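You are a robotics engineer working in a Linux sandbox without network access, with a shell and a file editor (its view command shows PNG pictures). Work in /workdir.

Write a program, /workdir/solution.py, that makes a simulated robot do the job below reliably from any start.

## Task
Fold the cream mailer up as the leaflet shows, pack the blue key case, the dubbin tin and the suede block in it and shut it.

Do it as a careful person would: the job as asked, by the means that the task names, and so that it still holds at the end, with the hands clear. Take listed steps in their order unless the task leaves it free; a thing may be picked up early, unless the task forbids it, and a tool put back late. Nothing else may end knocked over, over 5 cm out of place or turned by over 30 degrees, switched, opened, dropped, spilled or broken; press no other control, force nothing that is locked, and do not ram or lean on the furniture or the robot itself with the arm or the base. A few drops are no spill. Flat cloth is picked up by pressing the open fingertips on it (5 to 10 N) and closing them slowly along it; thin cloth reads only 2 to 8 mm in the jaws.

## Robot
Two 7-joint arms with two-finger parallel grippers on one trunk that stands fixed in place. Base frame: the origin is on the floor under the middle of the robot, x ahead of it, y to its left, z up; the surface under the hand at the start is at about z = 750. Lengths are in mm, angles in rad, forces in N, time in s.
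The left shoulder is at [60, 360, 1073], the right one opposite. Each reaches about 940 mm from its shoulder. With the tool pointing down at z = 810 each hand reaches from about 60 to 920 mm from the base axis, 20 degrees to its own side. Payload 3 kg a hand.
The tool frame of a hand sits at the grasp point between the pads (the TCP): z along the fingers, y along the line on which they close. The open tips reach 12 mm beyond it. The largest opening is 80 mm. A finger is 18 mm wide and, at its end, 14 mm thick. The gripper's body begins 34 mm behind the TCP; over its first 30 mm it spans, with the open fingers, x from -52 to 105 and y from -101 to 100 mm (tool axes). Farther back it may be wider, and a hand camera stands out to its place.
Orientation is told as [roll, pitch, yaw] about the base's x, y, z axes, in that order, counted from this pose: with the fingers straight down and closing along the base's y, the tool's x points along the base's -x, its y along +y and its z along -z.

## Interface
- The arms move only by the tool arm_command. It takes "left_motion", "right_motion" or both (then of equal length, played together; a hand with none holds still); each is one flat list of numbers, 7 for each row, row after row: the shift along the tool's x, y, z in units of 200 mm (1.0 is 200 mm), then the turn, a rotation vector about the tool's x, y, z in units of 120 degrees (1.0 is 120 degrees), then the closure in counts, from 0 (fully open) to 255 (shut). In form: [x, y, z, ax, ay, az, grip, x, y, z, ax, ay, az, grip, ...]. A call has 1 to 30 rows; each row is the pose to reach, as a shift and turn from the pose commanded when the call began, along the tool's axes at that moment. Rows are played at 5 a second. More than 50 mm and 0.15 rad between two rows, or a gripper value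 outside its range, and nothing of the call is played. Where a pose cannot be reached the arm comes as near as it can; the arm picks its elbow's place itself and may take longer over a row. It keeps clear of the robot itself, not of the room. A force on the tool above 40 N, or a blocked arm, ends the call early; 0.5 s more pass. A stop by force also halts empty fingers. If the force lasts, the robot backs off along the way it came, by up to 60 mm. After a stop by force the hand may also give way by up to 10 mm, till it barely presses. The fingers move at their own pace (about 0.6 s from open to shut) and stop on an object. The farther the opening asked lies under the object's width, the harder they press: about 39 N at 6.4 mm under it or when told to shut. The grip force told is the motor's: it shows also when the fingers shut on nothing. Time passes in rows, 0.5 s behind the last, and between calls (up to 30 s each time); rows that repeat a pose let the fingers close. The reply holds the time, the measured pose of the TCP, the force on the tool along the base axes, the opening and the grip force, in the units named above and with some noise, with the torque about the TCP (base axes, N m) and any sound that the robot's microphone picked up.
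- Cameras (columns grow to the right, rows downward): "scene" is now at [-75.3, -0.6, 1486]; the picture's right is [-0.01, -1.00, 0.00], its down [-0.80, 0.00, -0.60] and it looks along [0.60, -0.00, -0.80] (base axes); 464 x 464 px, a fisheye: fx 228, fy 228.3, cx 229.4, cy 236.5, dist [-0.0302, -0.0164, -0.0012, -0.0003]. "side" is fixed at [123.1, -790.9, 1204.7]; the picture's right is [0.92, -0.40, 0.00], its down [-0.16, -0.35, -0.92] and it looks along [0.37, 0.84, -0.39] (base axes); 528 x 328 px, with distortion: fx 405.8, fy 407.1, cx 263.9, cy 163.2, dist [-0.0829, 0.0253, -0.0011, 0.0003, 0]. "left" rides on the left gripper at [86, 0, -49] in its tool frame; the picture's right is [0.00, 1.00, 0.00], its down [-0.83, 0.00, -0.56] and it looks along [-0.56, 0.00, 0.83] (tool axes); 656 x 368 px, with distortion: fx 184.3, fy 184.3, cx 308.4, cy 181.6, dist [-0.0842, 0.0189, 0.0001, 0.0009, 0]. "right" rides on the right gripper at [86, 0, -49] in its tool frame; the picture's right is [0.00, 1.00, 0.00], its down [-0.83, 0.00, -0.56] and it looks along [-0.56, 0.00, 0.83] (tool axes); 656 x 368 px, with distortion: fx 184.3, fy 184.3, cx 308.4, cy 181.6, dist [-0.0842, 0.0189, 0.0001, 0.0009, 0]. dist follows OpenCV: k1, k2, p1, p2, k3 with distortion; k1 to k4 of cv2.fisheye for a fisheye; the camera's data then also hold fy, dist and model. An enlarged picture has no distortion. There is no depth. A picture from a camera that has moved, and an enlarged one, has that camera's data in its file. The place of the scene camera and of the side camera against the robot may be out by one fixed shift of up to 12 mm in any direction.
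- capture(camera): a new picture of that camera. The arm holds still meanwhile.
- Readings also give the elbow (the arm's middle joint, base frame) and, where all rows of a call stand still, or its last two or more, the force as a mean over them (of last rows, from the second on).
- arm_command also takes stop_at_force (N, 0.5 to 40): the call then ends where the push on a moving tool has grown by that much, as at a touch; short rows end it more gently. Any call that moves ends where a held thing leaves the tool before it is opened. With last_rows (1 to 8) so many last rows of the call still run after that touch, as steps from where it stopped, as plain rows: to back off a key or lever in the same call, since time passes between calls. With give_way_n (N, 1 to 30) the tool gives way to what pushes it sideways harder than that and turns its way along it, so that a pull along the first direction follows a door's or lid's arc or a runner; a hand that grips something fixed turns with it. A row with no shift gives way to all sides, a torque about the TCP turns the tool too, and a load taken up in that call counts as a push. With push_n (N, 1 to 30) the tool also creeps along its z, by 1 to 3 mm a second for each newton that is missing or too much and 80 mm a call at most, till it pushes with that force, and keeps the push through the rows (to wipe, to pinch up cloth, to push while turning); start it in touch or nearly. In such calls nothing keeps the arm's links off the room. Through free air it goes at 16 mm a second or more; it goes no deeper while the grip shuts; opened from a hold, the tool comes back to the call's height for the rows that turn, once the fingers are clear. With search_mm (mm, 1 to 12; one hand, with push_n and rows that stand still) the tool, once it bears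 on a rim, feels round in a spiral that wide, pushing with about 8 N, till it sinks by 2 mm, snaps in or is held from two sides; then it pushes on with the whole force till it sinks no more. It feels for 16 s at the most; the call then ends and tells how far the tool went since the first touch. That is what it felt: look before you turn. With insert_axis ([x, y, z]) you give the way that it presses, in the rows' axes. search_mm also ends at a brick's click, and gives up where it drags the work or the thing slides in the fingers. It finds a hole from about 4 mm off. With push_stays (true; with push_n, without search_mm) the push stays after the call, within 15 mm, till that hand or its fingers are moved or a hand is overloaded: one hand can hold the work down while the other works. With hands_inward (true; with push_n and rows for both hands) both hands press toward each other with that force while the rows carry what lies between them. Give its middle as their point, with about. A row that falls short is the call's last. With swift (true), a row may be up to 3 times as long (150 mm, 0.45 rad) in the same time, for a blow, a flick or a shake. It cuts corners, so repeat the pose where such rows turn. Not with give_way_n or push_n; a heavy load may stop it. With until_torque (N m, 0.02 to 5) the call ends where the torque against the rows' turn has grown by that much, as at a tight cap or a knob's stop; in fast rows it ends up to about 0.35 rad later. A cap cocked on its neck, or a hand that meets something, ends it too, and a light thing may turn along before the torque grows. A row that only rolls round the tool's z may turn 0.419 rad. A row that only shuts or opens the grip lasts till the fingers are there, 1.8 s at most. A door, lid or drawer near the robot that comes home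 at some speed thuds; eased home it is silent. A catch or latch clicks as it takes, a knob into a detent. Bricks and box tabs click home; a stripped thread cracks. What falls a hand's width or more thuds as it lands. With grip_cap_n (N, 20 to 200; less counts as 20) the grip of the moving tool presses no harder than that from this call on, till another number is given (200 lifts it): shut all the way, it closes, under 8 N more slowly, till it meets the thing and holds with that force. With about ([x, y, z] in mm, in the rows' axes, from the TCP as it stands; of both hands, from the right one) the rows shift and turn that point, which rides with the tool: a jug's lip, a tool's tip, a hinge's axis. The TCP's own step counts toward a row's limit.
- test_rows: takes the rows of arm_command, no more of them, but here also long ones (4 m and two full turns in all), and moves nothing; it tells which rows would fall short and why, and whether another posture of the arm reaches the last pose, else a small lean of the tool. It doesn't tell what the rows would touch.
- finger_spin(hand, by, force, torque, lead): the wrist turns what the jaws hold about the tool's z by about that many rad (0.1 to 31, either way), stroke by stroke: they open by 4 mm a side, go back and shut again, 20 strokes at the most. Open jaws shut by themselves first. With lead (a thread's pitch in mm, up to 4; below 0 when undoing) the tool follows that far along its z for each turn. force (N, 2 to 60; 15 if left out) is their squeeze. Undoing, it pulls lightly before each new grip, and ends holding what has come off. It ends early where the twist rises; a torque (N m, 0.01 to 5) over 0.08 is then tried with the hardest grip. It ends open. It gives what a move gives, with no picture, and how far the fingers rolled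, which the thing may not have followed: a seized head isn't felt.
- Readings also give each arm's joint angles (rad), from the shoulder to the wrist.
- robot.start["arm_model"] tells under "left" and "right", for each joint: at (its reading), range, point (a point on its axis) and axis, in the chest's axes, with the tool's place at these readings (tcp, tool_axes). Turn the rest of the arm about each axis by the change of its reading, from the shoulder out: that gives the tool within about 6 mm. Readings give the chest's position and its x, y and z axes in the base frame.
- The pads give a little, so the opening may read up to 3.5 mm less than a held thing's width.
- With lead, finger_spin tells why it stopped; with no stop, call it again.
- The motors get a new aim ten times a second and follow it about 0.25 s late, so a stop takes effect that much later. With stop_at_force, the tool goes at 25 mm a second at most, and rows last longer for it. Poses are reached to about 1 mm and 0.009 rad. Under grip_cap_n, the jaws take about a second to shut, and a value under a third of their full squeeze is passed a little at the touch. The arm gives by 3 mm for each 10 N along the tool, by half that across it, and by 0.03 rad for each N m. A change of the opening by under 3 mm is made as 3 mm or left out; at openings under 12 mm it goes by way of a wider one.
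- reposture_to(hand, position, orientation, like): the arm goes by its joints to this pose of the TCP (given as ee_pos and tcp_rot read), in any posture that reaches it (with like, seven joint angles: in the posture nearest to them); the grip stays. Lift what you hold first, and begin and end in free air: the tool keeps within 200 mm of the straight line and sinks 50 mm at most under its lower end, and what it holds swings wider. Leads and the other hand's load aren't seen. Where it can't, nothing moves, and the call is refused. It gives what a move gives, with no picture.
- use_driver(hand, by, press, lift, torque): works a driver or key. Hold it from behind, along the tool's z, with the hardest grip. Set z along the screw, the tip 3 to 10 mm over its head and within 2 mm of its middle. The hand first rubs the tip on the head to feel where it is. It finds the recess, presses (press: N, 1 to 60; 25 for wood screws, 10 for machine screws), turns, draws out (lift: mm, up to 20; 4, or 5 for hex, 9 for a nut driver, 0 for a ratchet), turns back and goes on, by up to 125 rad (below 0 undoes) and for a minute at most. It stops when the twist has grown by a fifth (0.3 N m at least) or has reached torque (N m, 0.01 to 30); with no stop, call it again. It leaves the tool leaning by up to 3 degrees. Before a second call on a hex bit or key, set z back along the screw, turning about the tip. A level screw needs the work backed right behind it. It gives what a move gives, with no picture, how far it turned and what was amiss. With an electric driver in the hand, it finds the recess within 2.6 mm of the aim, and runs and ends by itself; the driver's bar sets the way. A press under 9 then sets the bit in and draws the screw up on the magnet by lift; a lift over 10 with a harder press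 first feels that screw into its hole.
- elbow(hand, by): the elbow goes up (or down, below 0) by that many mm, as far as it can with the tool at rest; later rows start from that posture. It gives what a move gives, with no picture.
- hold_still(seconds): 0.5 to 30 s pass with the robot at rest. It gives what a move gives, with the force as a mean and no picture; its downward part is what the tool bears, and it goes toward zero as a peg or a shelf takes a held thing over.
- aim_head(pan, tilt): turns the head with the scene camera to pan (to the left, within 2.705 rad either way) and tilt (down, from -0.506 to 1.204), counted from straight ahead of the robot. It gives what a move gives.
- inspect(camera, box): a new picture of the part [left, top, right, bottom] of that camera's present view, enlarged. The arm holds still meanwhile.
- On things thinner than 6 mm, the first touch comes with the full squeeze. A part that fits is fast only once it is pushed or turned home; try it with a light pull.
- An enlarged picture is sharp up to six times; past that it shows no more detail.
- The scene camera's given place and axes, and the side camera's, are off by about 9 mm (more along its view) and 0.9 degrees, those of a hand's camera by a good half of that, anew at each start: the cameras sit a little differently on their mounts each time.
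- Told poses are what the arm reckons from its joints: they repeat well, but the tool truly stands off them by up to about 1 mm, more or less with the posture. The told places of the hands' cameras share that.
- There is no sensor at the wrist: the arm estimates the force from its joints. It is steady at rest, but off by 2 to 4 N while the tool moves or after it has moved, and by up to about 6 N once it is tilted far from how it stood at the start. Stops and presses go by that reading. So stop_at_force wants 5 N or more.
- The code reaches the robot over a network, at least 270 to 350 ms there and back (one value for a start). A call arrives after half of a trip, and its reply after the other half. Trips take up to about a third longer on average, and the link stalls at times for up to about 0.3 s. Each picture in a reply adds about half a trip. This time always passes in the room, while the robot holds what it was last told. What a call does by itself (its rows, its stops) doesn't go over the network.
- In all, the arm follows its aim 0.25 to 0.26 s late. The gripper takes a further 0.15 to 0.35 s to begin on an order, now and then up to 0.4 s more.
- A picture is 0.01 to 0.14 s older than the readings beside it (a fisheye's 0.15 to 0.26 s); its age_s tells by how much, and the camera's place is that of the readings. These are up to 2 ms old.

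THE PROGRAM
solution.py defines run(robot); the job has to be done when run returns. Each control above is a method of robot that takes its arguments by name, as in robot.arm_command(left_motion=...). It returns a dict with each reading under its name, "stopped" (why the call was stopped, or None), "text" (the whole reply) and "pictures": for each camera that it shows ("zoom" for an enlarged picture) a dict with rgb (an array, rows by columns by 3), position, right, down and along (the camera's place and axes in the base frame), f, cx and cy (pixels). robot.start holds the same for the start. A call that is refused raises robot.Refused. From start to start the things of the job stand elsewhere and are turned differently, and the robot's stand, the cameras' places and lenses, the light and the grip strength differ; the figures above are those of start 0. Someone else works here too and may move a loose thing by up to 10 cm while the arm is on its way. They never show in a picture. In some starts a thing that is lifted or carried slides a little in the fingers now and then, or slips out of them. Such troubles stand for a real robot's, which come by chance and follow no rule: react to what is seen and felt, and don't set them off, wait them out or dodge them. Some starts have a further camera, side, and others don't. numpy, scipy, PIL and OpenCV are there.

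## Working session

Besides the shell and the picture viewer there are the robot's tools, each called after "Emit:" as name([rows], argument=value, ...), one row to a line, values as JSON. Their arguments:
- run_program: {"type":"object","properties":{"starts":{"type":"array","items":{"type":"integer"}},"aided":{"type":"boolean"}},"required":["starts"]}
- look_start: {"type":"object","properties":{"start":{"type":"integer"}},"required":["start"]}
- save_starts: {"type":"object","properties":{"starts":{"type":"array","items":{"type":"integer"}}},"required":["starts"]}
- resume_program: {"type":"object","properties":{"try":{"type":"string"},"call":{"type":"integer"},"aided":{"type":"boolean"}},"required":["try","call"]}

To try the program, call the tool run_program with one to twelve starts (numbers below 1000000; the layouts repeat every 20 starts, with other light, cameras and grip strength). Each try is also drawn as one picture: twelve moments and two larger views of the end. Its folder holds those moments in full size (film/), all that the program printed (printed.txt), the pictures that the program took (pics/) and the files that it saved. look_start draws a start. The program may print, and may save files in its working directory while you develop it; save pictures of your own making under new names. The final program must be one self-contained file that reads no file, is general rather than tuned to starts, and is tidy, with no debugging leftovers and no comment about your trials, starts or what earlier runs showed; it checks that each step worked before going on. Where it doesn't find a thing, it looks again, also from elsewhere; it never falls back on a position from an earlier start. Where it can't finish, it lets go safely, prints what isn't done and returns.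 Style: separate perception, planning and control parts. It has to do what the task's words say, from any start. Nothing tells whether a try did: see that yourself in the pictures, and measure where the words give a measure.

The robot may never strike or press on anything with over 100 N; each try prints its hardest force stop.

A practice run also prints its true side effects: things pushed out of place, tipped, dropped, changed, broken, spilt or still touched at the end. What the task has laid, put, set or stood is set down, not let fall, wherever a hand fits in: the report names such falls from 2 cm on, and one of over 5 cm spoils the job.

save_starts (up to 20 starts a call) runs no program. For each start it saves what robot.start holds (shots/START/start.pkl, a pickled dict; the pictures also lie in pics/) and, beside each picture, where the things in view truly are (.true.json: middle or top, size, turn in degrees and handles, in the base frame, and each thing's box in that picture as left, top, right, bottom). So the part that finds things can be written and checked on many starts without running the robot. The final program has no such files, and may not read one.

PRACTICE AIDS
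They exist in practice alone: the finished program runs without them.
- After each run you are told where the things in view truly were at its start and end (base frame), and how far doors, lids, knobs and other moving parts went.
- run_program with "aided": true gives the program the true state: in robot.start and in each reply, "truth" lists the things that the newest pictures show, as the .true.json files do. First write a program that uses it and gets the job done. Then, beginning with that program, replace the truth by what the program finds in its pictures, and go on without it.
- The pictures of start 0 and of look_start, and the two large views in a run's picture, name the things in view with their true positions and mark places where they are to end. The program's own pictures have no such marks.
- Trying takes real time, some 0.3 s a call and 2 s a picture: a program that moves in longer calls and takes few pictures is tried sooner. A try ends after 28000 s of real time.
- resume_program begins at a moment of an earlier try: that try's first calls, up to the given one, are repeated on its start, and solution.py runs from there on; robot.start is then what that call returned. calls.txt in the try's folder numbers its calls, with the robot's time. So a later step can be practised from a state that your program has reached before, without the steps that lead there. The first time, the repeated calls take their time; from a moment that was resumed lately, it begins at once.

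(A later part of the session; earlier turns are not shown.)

```bash
cd /workdir; ls; wc -l src/*.py; cat src/a_geometry.py
```

```text
build.py
dev
mk.sh
pics
runs
sheet.py
shots
solution.py
src
src_bak1
src_bak2
src_bak3
src_bak4
start0
  332 src/a_geometry.py
  403 src/b_perception.py
  603 src/c_planning.py
  751 src/d_control.py
 2089 total
"""Fold a roll-end mailer from its flat blank, pack three things in it and shut it.

The program has four parts: geometry (the blank and the hand), perception (what the pictures
show), planning (where to work and how each stroke runs) and control (moving and checking).
Lengths are in mm and angles in degrees.
"""
import re
from collections import namedtuple
from contextlib import suppress
from dataclasses import dataclass, field, replace

import cv2
import numpy as np
from scipy.spatial import KDTree
from scipy.spatial.transform import Rotation

# =================================================================================================
# Geometry
# =================================================================================================

TABLE_Z = 750.0
TIP = 12.0              # the fingertips reach this far beyond the tool point
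PAD = 18.0              # height and width of a finger pad
FINGER = 14.0           # thickness of a fingertip
FLANGE = 207.0          # the arm's last link begins this far behind the tool point
BOARD = 3.0             # thickness of the card
THING_HEIGHT = 17.0
X, Y, Z = np.eye(3)
HANDS = ('left', 'right')
OTHER = {'left': 'right', 'right': 'left'}
SIDE = {'left': -1, 'right': 1}
SQUARE = -90.0          # yaw of a mailer whose front wall faces the robot

THING_SIZE = {'blue key case': (95, 50), 'dubbin tin': (48, 48), 'suede block': (62, 30)}


def sin(angle):
    return np.sin(np.radians(angle))


def cos(angle):
    return np.cos(np.radians(angle))


def wrap(angle, low=-180.0):
    return (angle - low) % 360 + low


def turn(axis, angle):
    return Rotation.from_rotvec(np.radians(angle) * np.asarray(axis, float)).as_matrix()


def rectangle(x0, x1, y0, y1):
    return [(x0, y0), (x1, y0), (x1, y1), (x0, y1)]


# A panel of the flat blank. The mailer's frame has its origin under the middle of the floor,
# x toward the right wall and y toward the lid. `outward` points from the crease into the panel.
Panel = namedtuple('Panel', 'parent crease outward outline')


def blank_panels():
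    ear = [(90, 59), (135, 59), (140, 64), (140, 99), (116, 113), (90, 115)]
    wing = [(82, 120), (90, 122), (98, 125.5), (106, 132), (114, 141), (122, 152), (132, 166),
            (132, 202), (82, 220)]
    tuck = [(-77, 227), (77, 227), (77, 259), (71, 274), (55, 281), (-55, 281), (-71, 274),
            (-77, 259)]
    inner = [(161, -54.5), (218.5, -51.5), (218.5, 51.5), (161, 54.5)]
    panels = {
        'floor': Panel(None, None, None, rectangle(-93.2, 93.2, -56.5, 56.5)),
        'front': Panel('floor', (0, -56.5), (0, -1), rectangle(-90, 90, -116.8, -56.5)),
        'back': Panel('floor', (0, 56.5), (0, 1), rectangle(-90, 90, 56.5, 117.3)),
        'lid': Panel('back', (0, 117.3), (0, 1), rectangle(-82, 82, 117.3, 227)),
        'tuck': Panel('lid', (0, 227), (0, 1), tuck)}
    for side, sign in SIDE.items():
        for name, parent, crease, outline in (
                ('front ear', 'front', 90, [(x, -y) for x, y in ear]),
                ('back ear', 'back', 90, ear),
                ('wing', 'lid', 82, wing),
                ('outer', 'floor', 93.2, rectangle(93.2, 154.2, -58, 58)),
                ('top', f'{side} outer', 154.2, rectangle(154.2, 161, -55, 55)),
                ('inner', f'{side} top', 161, inner)):
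            panels[f'{side} {name}'] = Panel(parent, (sign * crease, 0), (sign, 0),
                                             [(sign * x, y) for x, y in outline])
    return panels


PANELS = blank_panels()
FLAT_OUTLINE = np.array([(x, y, 0) for panel in PANELS.values() for x, y in panel.outline])
BLANK_MIDDLE = np.array([0, 70.0, 0])


def hinge(name, angle):
    """The 4 x 4 motion of a panel against its parent."""
    panel = PANELS[name]
    motion = np.eye(4)
    if panel.parent and angle:
        pivot = np.array([*panel.crease, BOARD / 2])
        motion[:3, :3] = turn((panel.outward[1], -panel.outward[0], 0), angle)
        motion[:3, 3] = pivot - motion[:3, :3] @ pivot
    return motion


def spot(name, x, y, *angles):
    """Where a point on the outside of a panel is, given the folds from the floor out to it."""
    point = np.array([x, y, 0, 1.0])
    for angle in reversed(angles):
        point = hinge(name, angle) @ point
        name = PANELS[name].parent
    return point[:3]


@dataclass
class Frame:
    """A place on the table with a heading."""
    x: float
    y: float
    yaw: float

    @property
    def origin(self):
        return np.array([self.x, self.y, TABLE_Z])

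    @property
    def axes(self):
        return turn(Z, self.yaw)

    def to_world(self, points):
        return np.asarray(points, float) @ self.axes.T + self.origin

    def to_local(self, points):
        return (np.asarray(points, float) - self.origin) @ self.axes


@dataclass
class Mailer(Frame):
    folds: dict = field(default_factory=lambda: dict.fromkeys(PANELS, 0.0))

    def folded(self, folds):
        return replace(self, folds={**self.folds, **folds})

    def motions(self):
        """For each panel, the motion from the flat blank's coordinates to the world."""
        place = np.eye(4)
        place[:3, :3], place[:3, 3] = self.axes, self.origin
        motions = {None: place}
        for name, panel in PANELS.items():
            motions[name] = motions[panel.parent] @ hinge(name, self.folds[name])
        return np.array([motions[name] for name in PANELS])

    def outlines(self):
        return [np.array([(x, y, BOARD / 2, 1) for x, y in panel.outline]) @ motion[:3].T
                for panel, motion in zip(PANELS.values(), self.motions())]


# What a hand is told: its tool point, its axes and the opening of its jaws.
Aim = namedtuple('Aim', 'tcp axes width')


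def tool(azimuth, lean=0.0, tilt=0.0):
    """Axes of a hand that points down with its camera toward `azimuth`.

    `lean` swings the fingers toward the camera's side, `tilt` swings them along the jaws' line.
    """
    return turn(Z, azimuth) @ turn(Y, -lean) @ turn(X, tilt) @ np.diag([1.0, -1, -1])


def aim(point, axes, width, across=0.0, up=0.0, camera_side=0.0):
    """The aim that puts a place on the fingers, counted from between the tips, at `point`."""
    return Aim(np.asarray(point, float) - axes @ (camera_side, across, TIP - up), axes, width)


def tip_of(target):
    return target.tcp + TIP * target.axes[:, 2]


def moved(target, by):
    return target._replace(tcp=target.tcp + by)


def drawn_back(target, by):
    return moved(target, -by * target.axes[:, 2])


def jaws(target, width):
    return target._replace(width=width)


def swung(target, pivot, axis, angle):
    rotation = turn(axis, angle)
    return Aim(pivot + rotation @ (target.tcp - pivot), rotation @ target.axes, target.width)


def between(first, last, longest, widest):
    """Evenly spaced aims after `first` and up to `last`, with steps no longer or wider than given."""
    shift = last.tcp - first.tcp
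    spin = Rotation.from_matrix(first.axes.T @ last.axes).as_rotvec(degrees=True)
    count = int(max(np.linalg.norm(shift) / longest, np.linalg.norm(spin) / widest) - 1e-6) + 1
    return [Aim(first.tcp + share * shift, first.axes @ turn(spin, share), last.width)
            for share in np.arange(1, count + 1) / count]


def through(aims, longest, widest):
    return [step for ends in zip(aims, aims[1:]) for step in between(*ends, longest, widest)]


def mirrored(target):
    mirror = np.diag([-1.0, 1, 1])
    return Aim(mirror @ target.tcp, mirror @ target.axes @ np.diag([1.0, -1, 1]), target.width)


def flipped(target):
    """The same fingers in the same places, with the camera on the other side."""
    return target._replace(axes=target.axes @ np.diag([-1.0, -1, 1]))


def azimuth_of(target):
    return np.degrees(np.arctan2(target.axes[0, 1], -target.axes[1, 1]))


def lean_of(target):
    return np.degrees(np.arcsin(np.clip(target.axes[2, 0], -1, 1)))


def placed(frame, target):
    return Aim(frame.to_world(target.tcp), frame.axes @ target.axes, target.width)


def unplaced(frame, target):
    return Aim(frame.to_local(target.tcp), frame.axes.T @ target.axes, target.width)


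def hand_boxes(width):
    """Middles and half sizes of boxes that cover a hand, in its tool frame."""
    boxes = [(-31, 31, -101, 101, -100, -34), (-52, 52, -45, 45, -100, -34),
             (52, 105, -25, 25, -88, -34), (-50, 50, -50, 50, -320, -100)]
    for sign in (-1, 1):
        for near, far, z0, z1 in ((0, 14, -6, 12), (6, 26, -34, -6)):
            boxes.append((-9, 9, *sorted((sign * (width / 2 + near), sign * (width / 2 + far))),
                          z0, z1))
    boxes = np.array(boxes, float)
    return (boxes[:, ::2] + boxes[:, 1::2]) / 2, (boxes[:, 1::2] - boxes[:, ::2]) / 2


def clearance(target, points):
    """The least distance from a hand to some points."""
    middles, halves = hand_boxes(target.width)
    outside = np.abs(((points - target.tcp) @ target.axes)[:, None] - middles) - halves
    distance = np.linalg.norm(np.maximum(outside, 0), axis=2) + np.minimum(outside.max(2), 0)
    return distance.min()


@dataclass
class Bench:
    """The table and the leaflet that stands on it."""
    front: float        # x of the near edge
    right: float        # y of the side edges
    left: float
    foot: np.ndarray    # the two ends of the leaflet's lower edge, the right one first

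    def foot_at(self, y):
        """The x of the leaflet's lower edge, or of its nearer end."""
        return np.interp(y, self.foot[:, 1], self.foot[:, 0])

    def leaflet_points(self):
        along = self.foot[1] - self.foot[0]
        behind = np.array([along[1], -along[0]]) / np.linalg.norm(along)
        sheet = [(0.21 * z, z) for z in range(0, 291, 15)]
        prop = [(depth, 0) for depth in range(20, 141, 20)]
        return np.array([(*(self.foot[0] + share * along + depth * behind), TABLE_Z + z)
                         for share in np.linspace(0, 1, 36) for depth, z in sheet + prop])


class Arm:
    """The joints of one arm. A posture is a row of seven angles in rad; many are moved at once."""

    def __init__(self, model, chest):
        self.points, self.tcp = np.add(model['point'], chest), np.add(model['tcp'], chest)
        self.axes, self.tool_axes = np.array(model['axis']), np.array(model['tool_axes']).T
        self.zero, self.ranges = np.array(model['at']), np.array(model['range']).T

    def forward(self, postures):
        """Tool points, tool axes, Jacobians (lengths in units of 300 mm) and the joints' places."""
        rotation, shift, points, axes = np.eye(3)[None], np.zeros(3), [], []
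        for point, axis, angles in zip(self.points, self.axes, (postures - self.zero).T):
            rotation, place = (rotation @ Rotation.from_rotvec(np.outer(angles, axis)).as_matrix(),
                               rotation @ point + shift)
            shift = place - rotation @ point
            points.append(rotation @ point + shift)
            axes.append(rotation @ axis)
        tcp = rotation @ self.tcp + shift
        jacobian = np.dstack([np.cross(axes, tcp - points) / 300, axes]).transpose(1, 2, 0)
        return tcp, rotation @ self.tool_axes, jacobian, points

    def spine(self, postures):
        """Points along the arm: elbow to wrist (the first seven), on to the flange and the palm."""
        tcp, axes, _, joints = self.forward(postures)
        flange = tcp - FLANGE * axes[..., 2]
        palm = [tcp + axes @ (0, across, -67) for across in (-70, 0, 70)]
        return np.stack([*np.linspace(joints[3], joints[4], 7), *np.linspace(flange, palm[1], 3),
                         *palm], axis=1)

    def toward(self, postures, target):
        """The postures after the least motion to a near aim, and by how many mm they miss it."""
        for _ in range(8):
            tcp, axes, jacobian, _ = self.forward(postures)
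            spin = Rotation.from_matrix(target.axes @ axes.transpose(0, 2, 1)).as_rotvec()
            error = np.hstack([(target.tcp - tcp) / 300, spin])[..., None]
            if np.abs(error).max() < 0.003:
                break
            across = jacobian.transpose(0, 2, 1)
            step = across @ np.linalg.solve(jacobian @ across + 1e-3 * np.eye(6), error)
            postures = postures + np.clip(step[..., 0], -0.4, 0.4)
        return postures, 300 * np.linalg.norm(error, axis=(1, 2))

    def room(self, postures):
        """About how many degrees are left to each joint's end, and to a singular posture."""
        to_ends = np.degrees(np.minimum(postures - self.ranges[0], self.ranges[1] - postures))
        stiffest = np.linalg.svd(self.forward(postures)[2], compute_uv=False)[:, -1]
        return np.column_stack([to_ends, 100 * stiffest])

    def swings(self, posture, target):
        """The postures at an aim with the elbow swung round either way from the given one."""
        postures, last = np.array([posture, posture]), None
        found = [posture]
        for _ in range(12):
            idle = np.linalg.svd(self.forward(postures)[2])[2][:, -1]
            last = idle * np.array([[1], [-1]]) if last is None else idle * np.sign(
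                (idle * last).sum(1, keepdims=True))
            postures, _ = self.toward(postures + 0.2 * last, target)
            found += list(postures)
        return np.array(found)
```

```bash
cd /workdir; cat src/b_perception.py
```

```text
# =================================================================================================
# Perception
# =================================================================================================

class View:
    """One picture with its camera; `mount` corrects the camera's told place and axes."""

    def __init__(self, camera, picture, mount=np.zeros(6), hands=()):
        self.camera, self.picture, self.mount, self.hands = camera, picture, mount, hands
        self.height, self.width = picture['rgb'].shape[:2]
        colour = cv2.GaussianBlur(picture['rgb'].astype(np.float32), (0, 0), 0.7) + 4
        red, green, blue = np.log(colour).transpose(2, 0, 1)
        self.channels = np.dstack([red - green, green - blue, np.log(colour.mean(2))])
        self.paleness = colour @ np.float32([-0.7, 1, 1])
        self.brightness = cv2.GaussianBlur(colour.mean(2), (0, 0), 8)[..., None] + 10
        self.slopes = self.slopes_at(0.7)

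    def slopes_at(self, blur):
        soft = cv2.GaussianBlur(self.paleness, (0, 0), blur)
        return np.dstack(np.gradient(soft)[::-1]) / self.brightness

    def pose(self):
        axes = np.column_stack([self.picture[key] for key in ('right', 'down', 'along')])
        return self.picture['position'] + axes @ self.mount[:3], axes @ turn(self.mount[3:], 1)

    def project(self, points):
        position, axes = self.pose()
        lens = self.picture
        x, y, z = np.moveaxis((points - position) @ axes, -1, 0)
        if lens.get('model') == 'fisheye':
            radius = np.hypot(x, y) + 1e-9
            angle = np.arctan2(radius, z)
            scale = angle * np.polyval([*lens['dist'][::-1], 1], angle ** 2) / radius
            x, y = x * scale, y * scale
        else:
            x, y = x / np.maximum(z, 1), y / np.maximum(z, 1)
            if 'dist' in lens:
                k1, k2, p1, p2, k3 = lens['dist']
                r2 = x * x + y * y
                scale = np.polyval([k3, k2, k1, 1], r2)
                x, y = (x * scale + 2 * p1 * x * y + p2 * (r2 + 2 * x * x),
                        y * scale + 2 * p2 * x * y + p1 * (r2 + 2 * y * y))
        return np.stack([lens['cx'] + lens['f'] * x,
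                         lens['cy'] + lens.get('fy', lens['f']) * y], axis=-1)

    def contains(self, pixels, margin=0):
        return ((pixels >= margin) & (pixels < (self.width - margin, self.height - margin))).all(-1)

    def behind_hands(self, points):
        hidden = np.zeros(len(points), bool)
        for hand, (tcp, axes, width) in zip(HANDS, self.hands):
            middles, halves = (boxes[4 * (hand == self.camera):, None] for boxes in hand_boxes(width))
            eye = (self.pose()[0] - tcp) @ axes
            ray = (points - tcp) @ axes - eye
            ends = [(middles + sign * (halves + 3) - eye) / ray for sign in (-1, 1)]
            enters, leaves = np.minimum(*ends).max(2), np.maximum(*ends).min(2)
            hidden |= ((enters < np.minimum(leaves, 1)) & (leaves > 0)).any(0)
        return hidden


def sample(image, pixels):
    pixels = np.clip(pixels, -1e4, 1e4).astype(np.float32)
    return cv2.remap(image, pixels, None, cv2.INTER_LINEAR, borderMode=cv2.BORDER_REPLICATE)


class TopView:
    """A picture redrawn on a level plane: rows run along the world's y, columns along its x."""

    def __init__(self, view, middle, reach, step, height=0.0):
        self.step, self.corner = step, np.asarray(middle[:2], float) - reach
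        self.xs, self.ys = (start + np.arange(0, 2 * reach, step) for start in self.corner)
        x, y = np.meshgrid(self.xs, self.ys)
        self.points = np.dstack([x, y, np.full_like(x, TABLE_Z + height)])
        self.pixels = view.project(self.points)
        self.seen = view.contains(self.pixels)
        self.redness, self.yellowness, self.light = np.moveaxis(
            sample(view.channels, self.pixels), -1, 0)

    def cells(self, points):
        return (np.asarray(points)[..., :2] - self.corner) / self.step

    def place(self, cell):
        return self.corner + self.step * np.asarray(cell)


def filled(shape, polygons, grow=0):
    mask = np.zeros(shape, np.uint8)
    for polygon in polygons:
        corners = np.round(np.clip(polygon, -1e4, 1e4) * 16).astype(np.int32)
        cv2.fillPoly(mask, [corners], 1, shift=4)
    return cv2.dilate(mask, disc(grow)) > 0


def disc(radius):
    return cv2.getStructuringElement(cv2.MORPH_ELLIPSE, (2 * round(radius) + 1,) * 2)


def find_flat_blank(view):
    """Search the whole table for the flat blank; return it and how well it matches."""
    top = TopView(view, (520, 0), 620, 5.0, BOARD)
    paleness = top.light - 3 * top.redness
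    size, best = 2 * 62 + 1, (-1, None)
    for yaw in range(0, 360, 3):
        outlines = [(outline - Frame(0, 0, yaw).to_world(BLANK_MIDDLE))[:, :2] / top.step + 62
                    for outline in Mailer(0, 0, yaw).outlines()]
        inside = cv2.morphologyEx(filled((size, size), outlines).astype(np.uint8),
                                  cv2.MORPH_CLOSE, disc(1))
        outside = cv2.dilate(inside, disc(6)) - inside
        rim = inside - cv2.erode(inside, disc(6))
        template = (rim / rim.sum() - outside / outside.sum()).astype(np.float32)
        _, score, _, cell = cv2.minMaxLoc(cv2.matchTemplate(paleness, template, cv2.TM_CCORR))
        if score > best[0]:
            x, y = top.place(np.add(cell, 62)) - (turn(Z, yaw) @ BLANK_MIDDLE)[:2]
            best = score, Mailer(x, y, wrap(yaw))
    return best[1], best[0]


def sides_of(panel):
    """The ends of each side of a panel, and the direction out of the panel."""
    corners = np.array(panel.outline, float)
    for first, last in zip(corners, np.roll(corners, -1, axis=0)):
        normal = (last - first)[::-1] * (1, -1) / np.linalg.norm(last - first)
        yield first, last, normal * np.sign(normal @ (first - corners.mean(0)))


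def rim_points(spacing=5.0):
    """Points round each panel: panel, place, outward direction and the crease there (or 0)."""
    found = []
    for index, (name, panel) in enumerate(PANELS.items()):
        joined = [(max(index, number), np.float32(other.outline))
                  for number, (called, other) in enumerate(PANELS.items())
                  if name == other.parent or called == panel.parent]
        for first, last, outward in sides_of(panel):
            count = round(np.linalg.norm(last - first) / spacing)
            for place in first + np.outer(np.arange(count) + 0.5, last - first) / max(count, 1):
                crease = max(number * (cv2.pointPolygonTest(outline, place + outward, False) > 0)
                             for number, outline in joined)
                found.append((index, (*place, BOARD / 2), (*outward, 0), crease))
    return [np.array(column) for column in zip(*found)]


def is_carried(name, by):
    return name == by or name is not None and is_carried(PANELS[name].parent, by)


RIM_PANEL, RIM_PLACE, RIM_OUTWARD, RIM_CREASE = rim_points()
CARRIES = np.array([[is_carried(name, by) for name in PANELS] for by in PANELS])
BOUNDS = np.array([np.resize([(*outward, -outward @ first) for first, _, outward in sides_of(panel)],
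                             (9, 3)) for panel in PANELS.values()])


def card_along_rays(eye, points, motions):
    """For each panel and point, how far toward the eye the line of sight meets it (else nan)."""
    rotations, shifts = motions[:, :3, :3], motions[:, None, :3, 3]
    local = (points - shifts) @ rotations
    ray = (eye - shifts) @ rotations - local
    share = (BOARD / 2 - local[..., 2]) / ray[..., 2]
    hit = local + share[..., None] * ray
    hit[..., 2] = 1
    inside = (hit @ BOUNDS.transpose(0, 2, 1)).max(2) < 0
    return np.where(inside, share * np.linalg.norm(eye - points, axis=1), np.nan)


class Rims:
    """The rims of the card's pale faces that a camera would see of a mailer."""

    def __init__(self, view, mailer, panels=CARRIES[0]):
        self.view = view
        eye, motions = view.pose()[0], mailer.motions()
        fold = np.array([mailer.folds[name] for name in PANELS])[RIM_CREASE]
        chosen = panels[RIM_PANEL] & ((RIM_CREASE == 0) | (np.abs(fold) > 25))
        panel, fold, cut = RIM_PANEL[chosen], fold[chosen, None], RIM_CREASE[chosen] == 0
        rotations = motions[panel, :3, :3]
        points = np.einsum('nij,nj->ni', rotations, RIM_PLACE[chosen]) + motions[panel, :3, 3]
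        outward = np.einsum('nij,nj->ni', rotations, RIM_OUTWARD[chosen])
        sight = (eye - points) / np.linalg.norm(eye - points, axis=1, keepdims=True)
        side = np.sign((sight * rotations[..., 2]).sum(1, keepdims=True))
        face = side * rotations[..., 2]
        inset = np.maximum(side, -0.5) * np.tan(np.radians(np.minimum(fold, 120) / 2))
        points += BOARD / 2 * (face - inset * outward)

        pixels = view.project(points)
        moves = np.stack([view.project(points + axis) - pixels for axis in np.eye(3)], axis=2)
        along = np.einsum('nij,nj->ni', moves, np.cross(face, outward))
        normals = along[:, ::-1] * (1, -1) / (np.linalg.norm(along, axis=1, keepdims=True) + 1e-9)
        rates = np.einsum('ni,nij->nj', normals, moves)
        edge_on = cut * np.maximum((sight * outward).sum(1), 0)
        sign = np.sign((rates * (outward - edge_on[:, None] * face)).sum(1, keepdims=True))
        scales = np.linalg.norm(rates, axis=1) + 1e-9
        bare = np.isnan(card_along_rays(eye, points + 3.5 * sign * rates / scales[:, None], motions))
        seen = (view.contains(pixels, 4) & ((points - eye) @ view.pose()[1][:, 2] > 20)
                & (np.linalg.norm(along, axis=1) > 0.25 * scales) & ~view.behind_hands(points)
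                & ~(card_along_rays(eye, points - 2.5 * outward, motions) > 0.5).any(0))
        self.stark = (bare.all(0) | (BOARD * edge_on * scales > 1.2))[seen]
        self.weights = np.where(self.stark, 1.0, 0.4) * np.clip(5 * (sight * face).sum(1), 0.3, 1)[seen]
        self.panels, self.points, self.pixels = panel[seen], points[seen], pixels[seen]
        self.normals, self.rates, self.scales = (sign * normals)[seen], (sign * rates)[seen], scales[seen]

    def match(self, reach):
        """For each rim point: how many pixels outward its edge shows, and how plainly (0 to 1)."""
        if not len(self.points):
            return np.zeros((2, 0))
        steps = np.arange(-15, 16.0)
        slopes = sample(self.view.slopes, self.pixels[:, None] + steps[:, None] * self.normals[:, None])
        falling = -np.einsum('nsi,ni->ns', slopes, self.normals)
        crossing = np.einsum('nsi,ni->ns', slopes, self.normals[:, ::-1] * (1, -1))
        edge = np.maximum(falling, -np.where(self.stark, 0.3, 1)[:, None] * falling)
        peak = (edge[:, 1:-1] >= edge[:, :-2]) & (edge[:, 1:-1] > edge[:, 2:])
        plain = np.tanh(np.maximum(edge - 0.7 * np.abs(crossing) - 0.02, 0)
                        / np.where(self.stark, 0.16, 0.06)[:, None])[:, 1:-1]
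        plain *= peak * np.exp(-0.5 * (steps[1:-1] / np.hypot(reach * self.scales, 1)[:, None]) ** 2)
        rows, best = np.arange(len(edge)), plain.argmax(1)
        before, at, after = (edge[rows, best + step] for step in range(3))
        nudge = np.clip((after - before) / (4 * at - 2 * before - 2 * after + 1e-6), -0.5, 0.5)
        return steps[best + 1] + nudge, plain[rows, best]

    def support(self, reach):
        """For each panel, the weight of its rim points that show and of all that should."""
        return np.array([np.bincount(self.panels, self.weights * share, len(PANELS))
                         for share in (self.match(reach)[1], 1)])


def support(mailer, views, reach, panels=CARRIES[0]):
    return sum(Rims(view, mailer, panels).support(reach) for view in views)


def evidence(mailer, views, reach, panels=CARRIES[0]):
    """For each panel, by how much the pictures speak for its being where the mailer has it."""
    shown, due = support(mailer, views, reach, panels)
    return shown - 0.35 * due


def refine(mailer, views, reaches=(6, 4, 3, 2, 1.5, 1.5), free_mounts=False):
    """Fit the place, the folds and perhaps the cameras' mounts to the edges near the model's rims."""
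    cameras = sorted({view.camera for view in views})
    count = 2 + len(PANELS)
    spread = np.r_[20, 20, 5, np.full(len(PANELS) - 1, 1e-3 if free_mounts else 6),
                   np.tile([7, 7, 7, 0.6, 0.6, 0.6] if free_mounts else np.full(6, 1e-4), len(cameras))]
    mounts = {view.camera: view.mount for view in views}
    change = np.r_[np.zeros(count), *(mounts[camera] * free_mounts for camera in cameras)]
    creases = np.array([(*(panel.crease or (0, 0)), BOARD / 2, 1) for panel in PANELS.values()])
    lines = np.array([np.cross((*panel.outward, 0), Z) if panel.parent else Z
                      for panel in PANELS.values()])
    for reach in reaches:
        motions = mailer.motions()[:, :3]
        pivots, axes = (np.einsum('kij,kj->ki', motions[..., :len(local.T)], local)
                        for local in (creases, lines))
        tables, misses, weights = [], [], []
        for view in views:
            rims = Rims(view, mailer)
            offsets, plain = rims.match(reach)
            eye, camera_axes = view.pose()
            table = np.zeros((len(offsets), len(spread)))
            table[:, :2] = rims.rates[:, :2]
            table[:, 2:count] = np.radians(CARRIES.T[rims.panels] * np.einsum(
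                'nki,ni->nk', np.cross(axes, rims.points[:, None] - pivots), rims.rates))
            first = count + 6 * cameras.index(view.camera)
            table[:, first:first + 6] = -np.hstack([
                rims.rates @ camera_axes, np.radians(np.cross(rims.points - eye, rims.rates) @ camera_axes)])
            noise = np.hypot(0.5, 0.5 * rims.scales)
            tables.append(table / noise[:, None])
            misses.append(offsets / noise)
            weights.append(rims.weights * plain / 3)
        table, miss, weight = map(np.concatenate, (tables, misses, weights))
        step = np.zeros(len(spread))
        for tolerance in (3 * reach, 1.5 * reach, reach, reach / 1.5):
            weighed = table.T * weight / (1 + ((miss - table @ step) / tolerance) ** 2)
            step = np.linalg.solve(weighed @ table + np.diag(spread ** -2.0),
                                   weighed @ miss - change / spread ** 2)
        change += step
        mailer = Mailer(mailer.x + step[0], mailer.y + step[1], wrap(mailer.yaw + step[2]), {
            name: mailer.folds[name] + more for name, more in zip(PANELS, np.r_[0, step[3:count]])})
        for camera, more in zip(cameras, step[count:].reshape(-1, 6)):
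            mounts[camera] += more * free_mounts
    return mailer


def search_place(mailer, view, panels=CARRIES[0]):
    """The mailer shifted and turned to where its stark rims best meet the picture's edges."""
    rims = Rims(view, mailer, panels)
    picked = np.flatnonzero(rims.stark)
    picked = picked[::len(picked) // 130 + 1]
    if len(picked) < 10:
        return mailer
    blur = 4 * np.median(rims.scales)
    slopes = view.slopes_at(blur) * blur
    local = mailer.to_local(rims.points[picked])
    shifts = np.array([(x, y, 0) for x in range(-120, 121, 8) for y in range(-120, 121, 8)])
    best = (-np.inf, mailer)
    for spin in range(-36, 37, 3):
        turned = replace(mailer, yaw=wrap(mailer.yaw + spin))
        pixels = view.project(turned.to_world(local) + shifts[:, None])
        falling = -(sample(slopes, pixels) * (rims.normals[picked] @ turn(Z, spin)[:2, :2])).sum(2)
        scores = (np.tanh(falling / 0.25) * view.contains(pixels)).mean(1)
        if scores.max() > best[0]:
            x, y, _ = mailer.origin + shifts[scores.argmax()]
            best = scores.max(), replace(turned, x=x, y=y)
    return best[1]


def search_fold(mailer, views, name):
    """The mailer with one fold set to the angle that the pictures speak for most."""
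    index, expected = list(PANELS).index(name), mailer.folds[name]

    def merit(angle):
        each = evidence(mailer.folded({name: angle}), views, 2.5, CARRIES[index])
        return np.maximum(each, 0).sum() + min(each[index], 0) - abs(angle - expected) / 25

    angles = np.r_[expected, -8:181 if 'wing' in name else 130:2 if name == 'back' else 4]
    return mailer.folded({name: max(angles, key=merit)})


def fit_mailer(guess, views, loose):
    """The mailer that the pictures show; the `loose` folds may be far from those of the guess."""
    steady = ~CARRIES[[name in loose and name != 'floor' for name in PANELS]].any(0)
    starts = [guess, search_place(guess, views[0], steady if steady.sum() > 5 else CARRIES[0])]
    mailer = max((refine(start, views, (6, 4, 2)) for start in starts),
                 key=lambda fitted: evidence(fitted, views, 1.5).sum())
    searched = mailer
    for name in PANELS:
        if name in loose and name != 'floor' and 'top' not in name:
            searched = search_fold(searched, views, name)
    return max((refine(start, views, (3, 2, 1.5, 1.5)) for start in (mailer, searched)),
               key=lambda fitted: evidence(fitted, views, 1.5).sum())


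def calibrate(blank, views):
    """Correct the cameras' mounts by the flat blank; the first view is the scene camera's."""
    by_scene, by_hands = (refine(search_place(blank, some[0]), some, (10, 6, 4, 3))
                          for some in (views[:1], views[1:]))
    apart = by_hands.to_world(BLANK_MIDDLE) - by_scene.to_world(BLANK_MIDDLE)
    views[0].mount[:3] += apart @ views[0].pose()[1]
    flat = Mailer(by_hands.x, by_hands.y, by_hands.yaw)
    return refine(flat, views, (10, 10, 6, 4, 3, 2, 1.5, 1.5, 1.5), free_mounts=True)


def run_around(flags, index):
    """First and last index of the run of true flags around `index`."""
    gaps = np.r_[-1, np.flatnonzero(~flags), len(flags)]
    return gaps[gaps < index].max() + 1, gaps[gaps > index].min() - 1


def find_bench(view, blank):
    """The table's edges and the leaflet's foot, from the wood that shows around the flat blank."""
    top = TopView(view, (520, 0), 620, 4.0)
    outlines = [top.cells(outline) for outline in blank.outlines()]
    card, near_card = (filled(top.seen.shape, outlines, grow) for grow in (0, 3))
    around = filled(top.seen.shape, outlines, 12) & ~near_card
    card_red, wood_red = np.median(top.redness[card]), np.median(top.redness[around])
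    wood = np.abs(top.redness - wood_red) < 0.4 * (wood_red - card_red)
    wood &= top.light > np.median(top.light[around]) - 0.7
    wood = cv2.morphologyEx(wood.astype(np.uint8), cv2.MORPH_OPEN, disc(1)) > 0

    column, row = top.cells(blank.to_world(BLANK_MIDDLE)).round().astype(int)
    first, last = run_around((wood | near_card)[:, column - 25:column + 25].mean(1) > 0.4, row)
    nearest, _ = run_around(wood[first:last].mean(0) > 0.2, column)

    rows = np.arange(first + 3, last - 2)
    ys, reach = top.ys[rows], np.where(wood | card, top.xs, 0)[rows].max(1)
    span = round(380 / top.step)
    start = np.convolve(reach, np.ones(span), 'valid').argmin()
    on_foot = np.isin(rows, rows[start + 10:start + span - 10])
    for tolerance in (40, 20, 10, 8):
        line = np.polyfit(ys[on_foot], reach[on_foot], 1)
        on_foot = np.abs(reach - np.polyval(line, ys)) < tolerance
    behind = top.cells(np.column_stack([np.polyval(line, ys) + 16, ys])).round().astype(int)
    sheet = ys[list(run_around(~wood[behind[:, 1], behind[:, 0]], start + span // 2))]
    ends = sheet.mean() + np.array([-1, 1]) * max(215, np.ptp(sheet) / 2)
    return Bench(top.xs[nearest] + 10, top.ys[first], top.ys[last],
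                 np.column_stack([np.polyval(line, ends), ends]))


def find_thing(view, name, near, reach, mailer, bench):
    """The place and heading of one of the things to pack, or None if it does not show."""
    step = 1.0 if reach < 200 else 2.5
    top = TopView(view, near, reach, step, THING_HEIGHT / 2)
    x, y = top.points[..., 0], top.points[..., 1]
    hidden = [view.project(outline) for outline in mailer.outlines()]
    hidden.append(cv2.convexHull(view.project(bench.leaflet_points()).astype(np.float32))[:, 0])
    hidden = filled((view.height, view.width), hidden, 3).astype(np.uint8)
    free = cv2.remap(hidden, top.pixels.astype(np.float32), None, cv2.INTER_NEAREST) == 0
    free &= top.seen & (x > bench.front) & (y > bench.right + 8) & (y < bench.left - 8)
    if free.sum() * step ** 2 < 15000:
        return None
    redness, yellowness, light = (channel - np.median(channel[free])
                                  for channel in (top.redness, top.yellowness, top.light))
    odd = ((np.abs(redness) > 0.09) & free).astype(np.uint8)
    odd = cv2.morphologyEx(odd, cv2.MORPH_CLOSE, disc(2.5 / step))
    odd = cv2.morphologyEx(odd, cv2.MORPH_OPEN, disc(2.5 / step))
    own_colour = {'blue key case': yellowness < -0.45,
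                  'dubbin tin': redness > 0.2,
                  'suede block': (light > 0.35) & (redness < -0.09) & (yellowness > -0.22)}[name]
    length, width = THING_SIZE[name]
    best = (30, None)
    for contour in cv2.findContours(odd, cv2.RETR_LIST, cv2.CHAIN_APPROX_NONE)[0]:
        middle, sides, angle = cv2.minAreaRect(contour)
        longer, shorter = np.sort(sides)[::-1] * step
        misfit = np.hypot(longer - length - 6, shorter - width - 6)
        if misfit < best[0] and own_colour[filled(odd.shape, [contour[:, 0]])].mean() > 0.25:
            best = misfit, Frame(*top.place(middle), angle + 90 * (sides[0] < sides[1]))
    return best[1]
```

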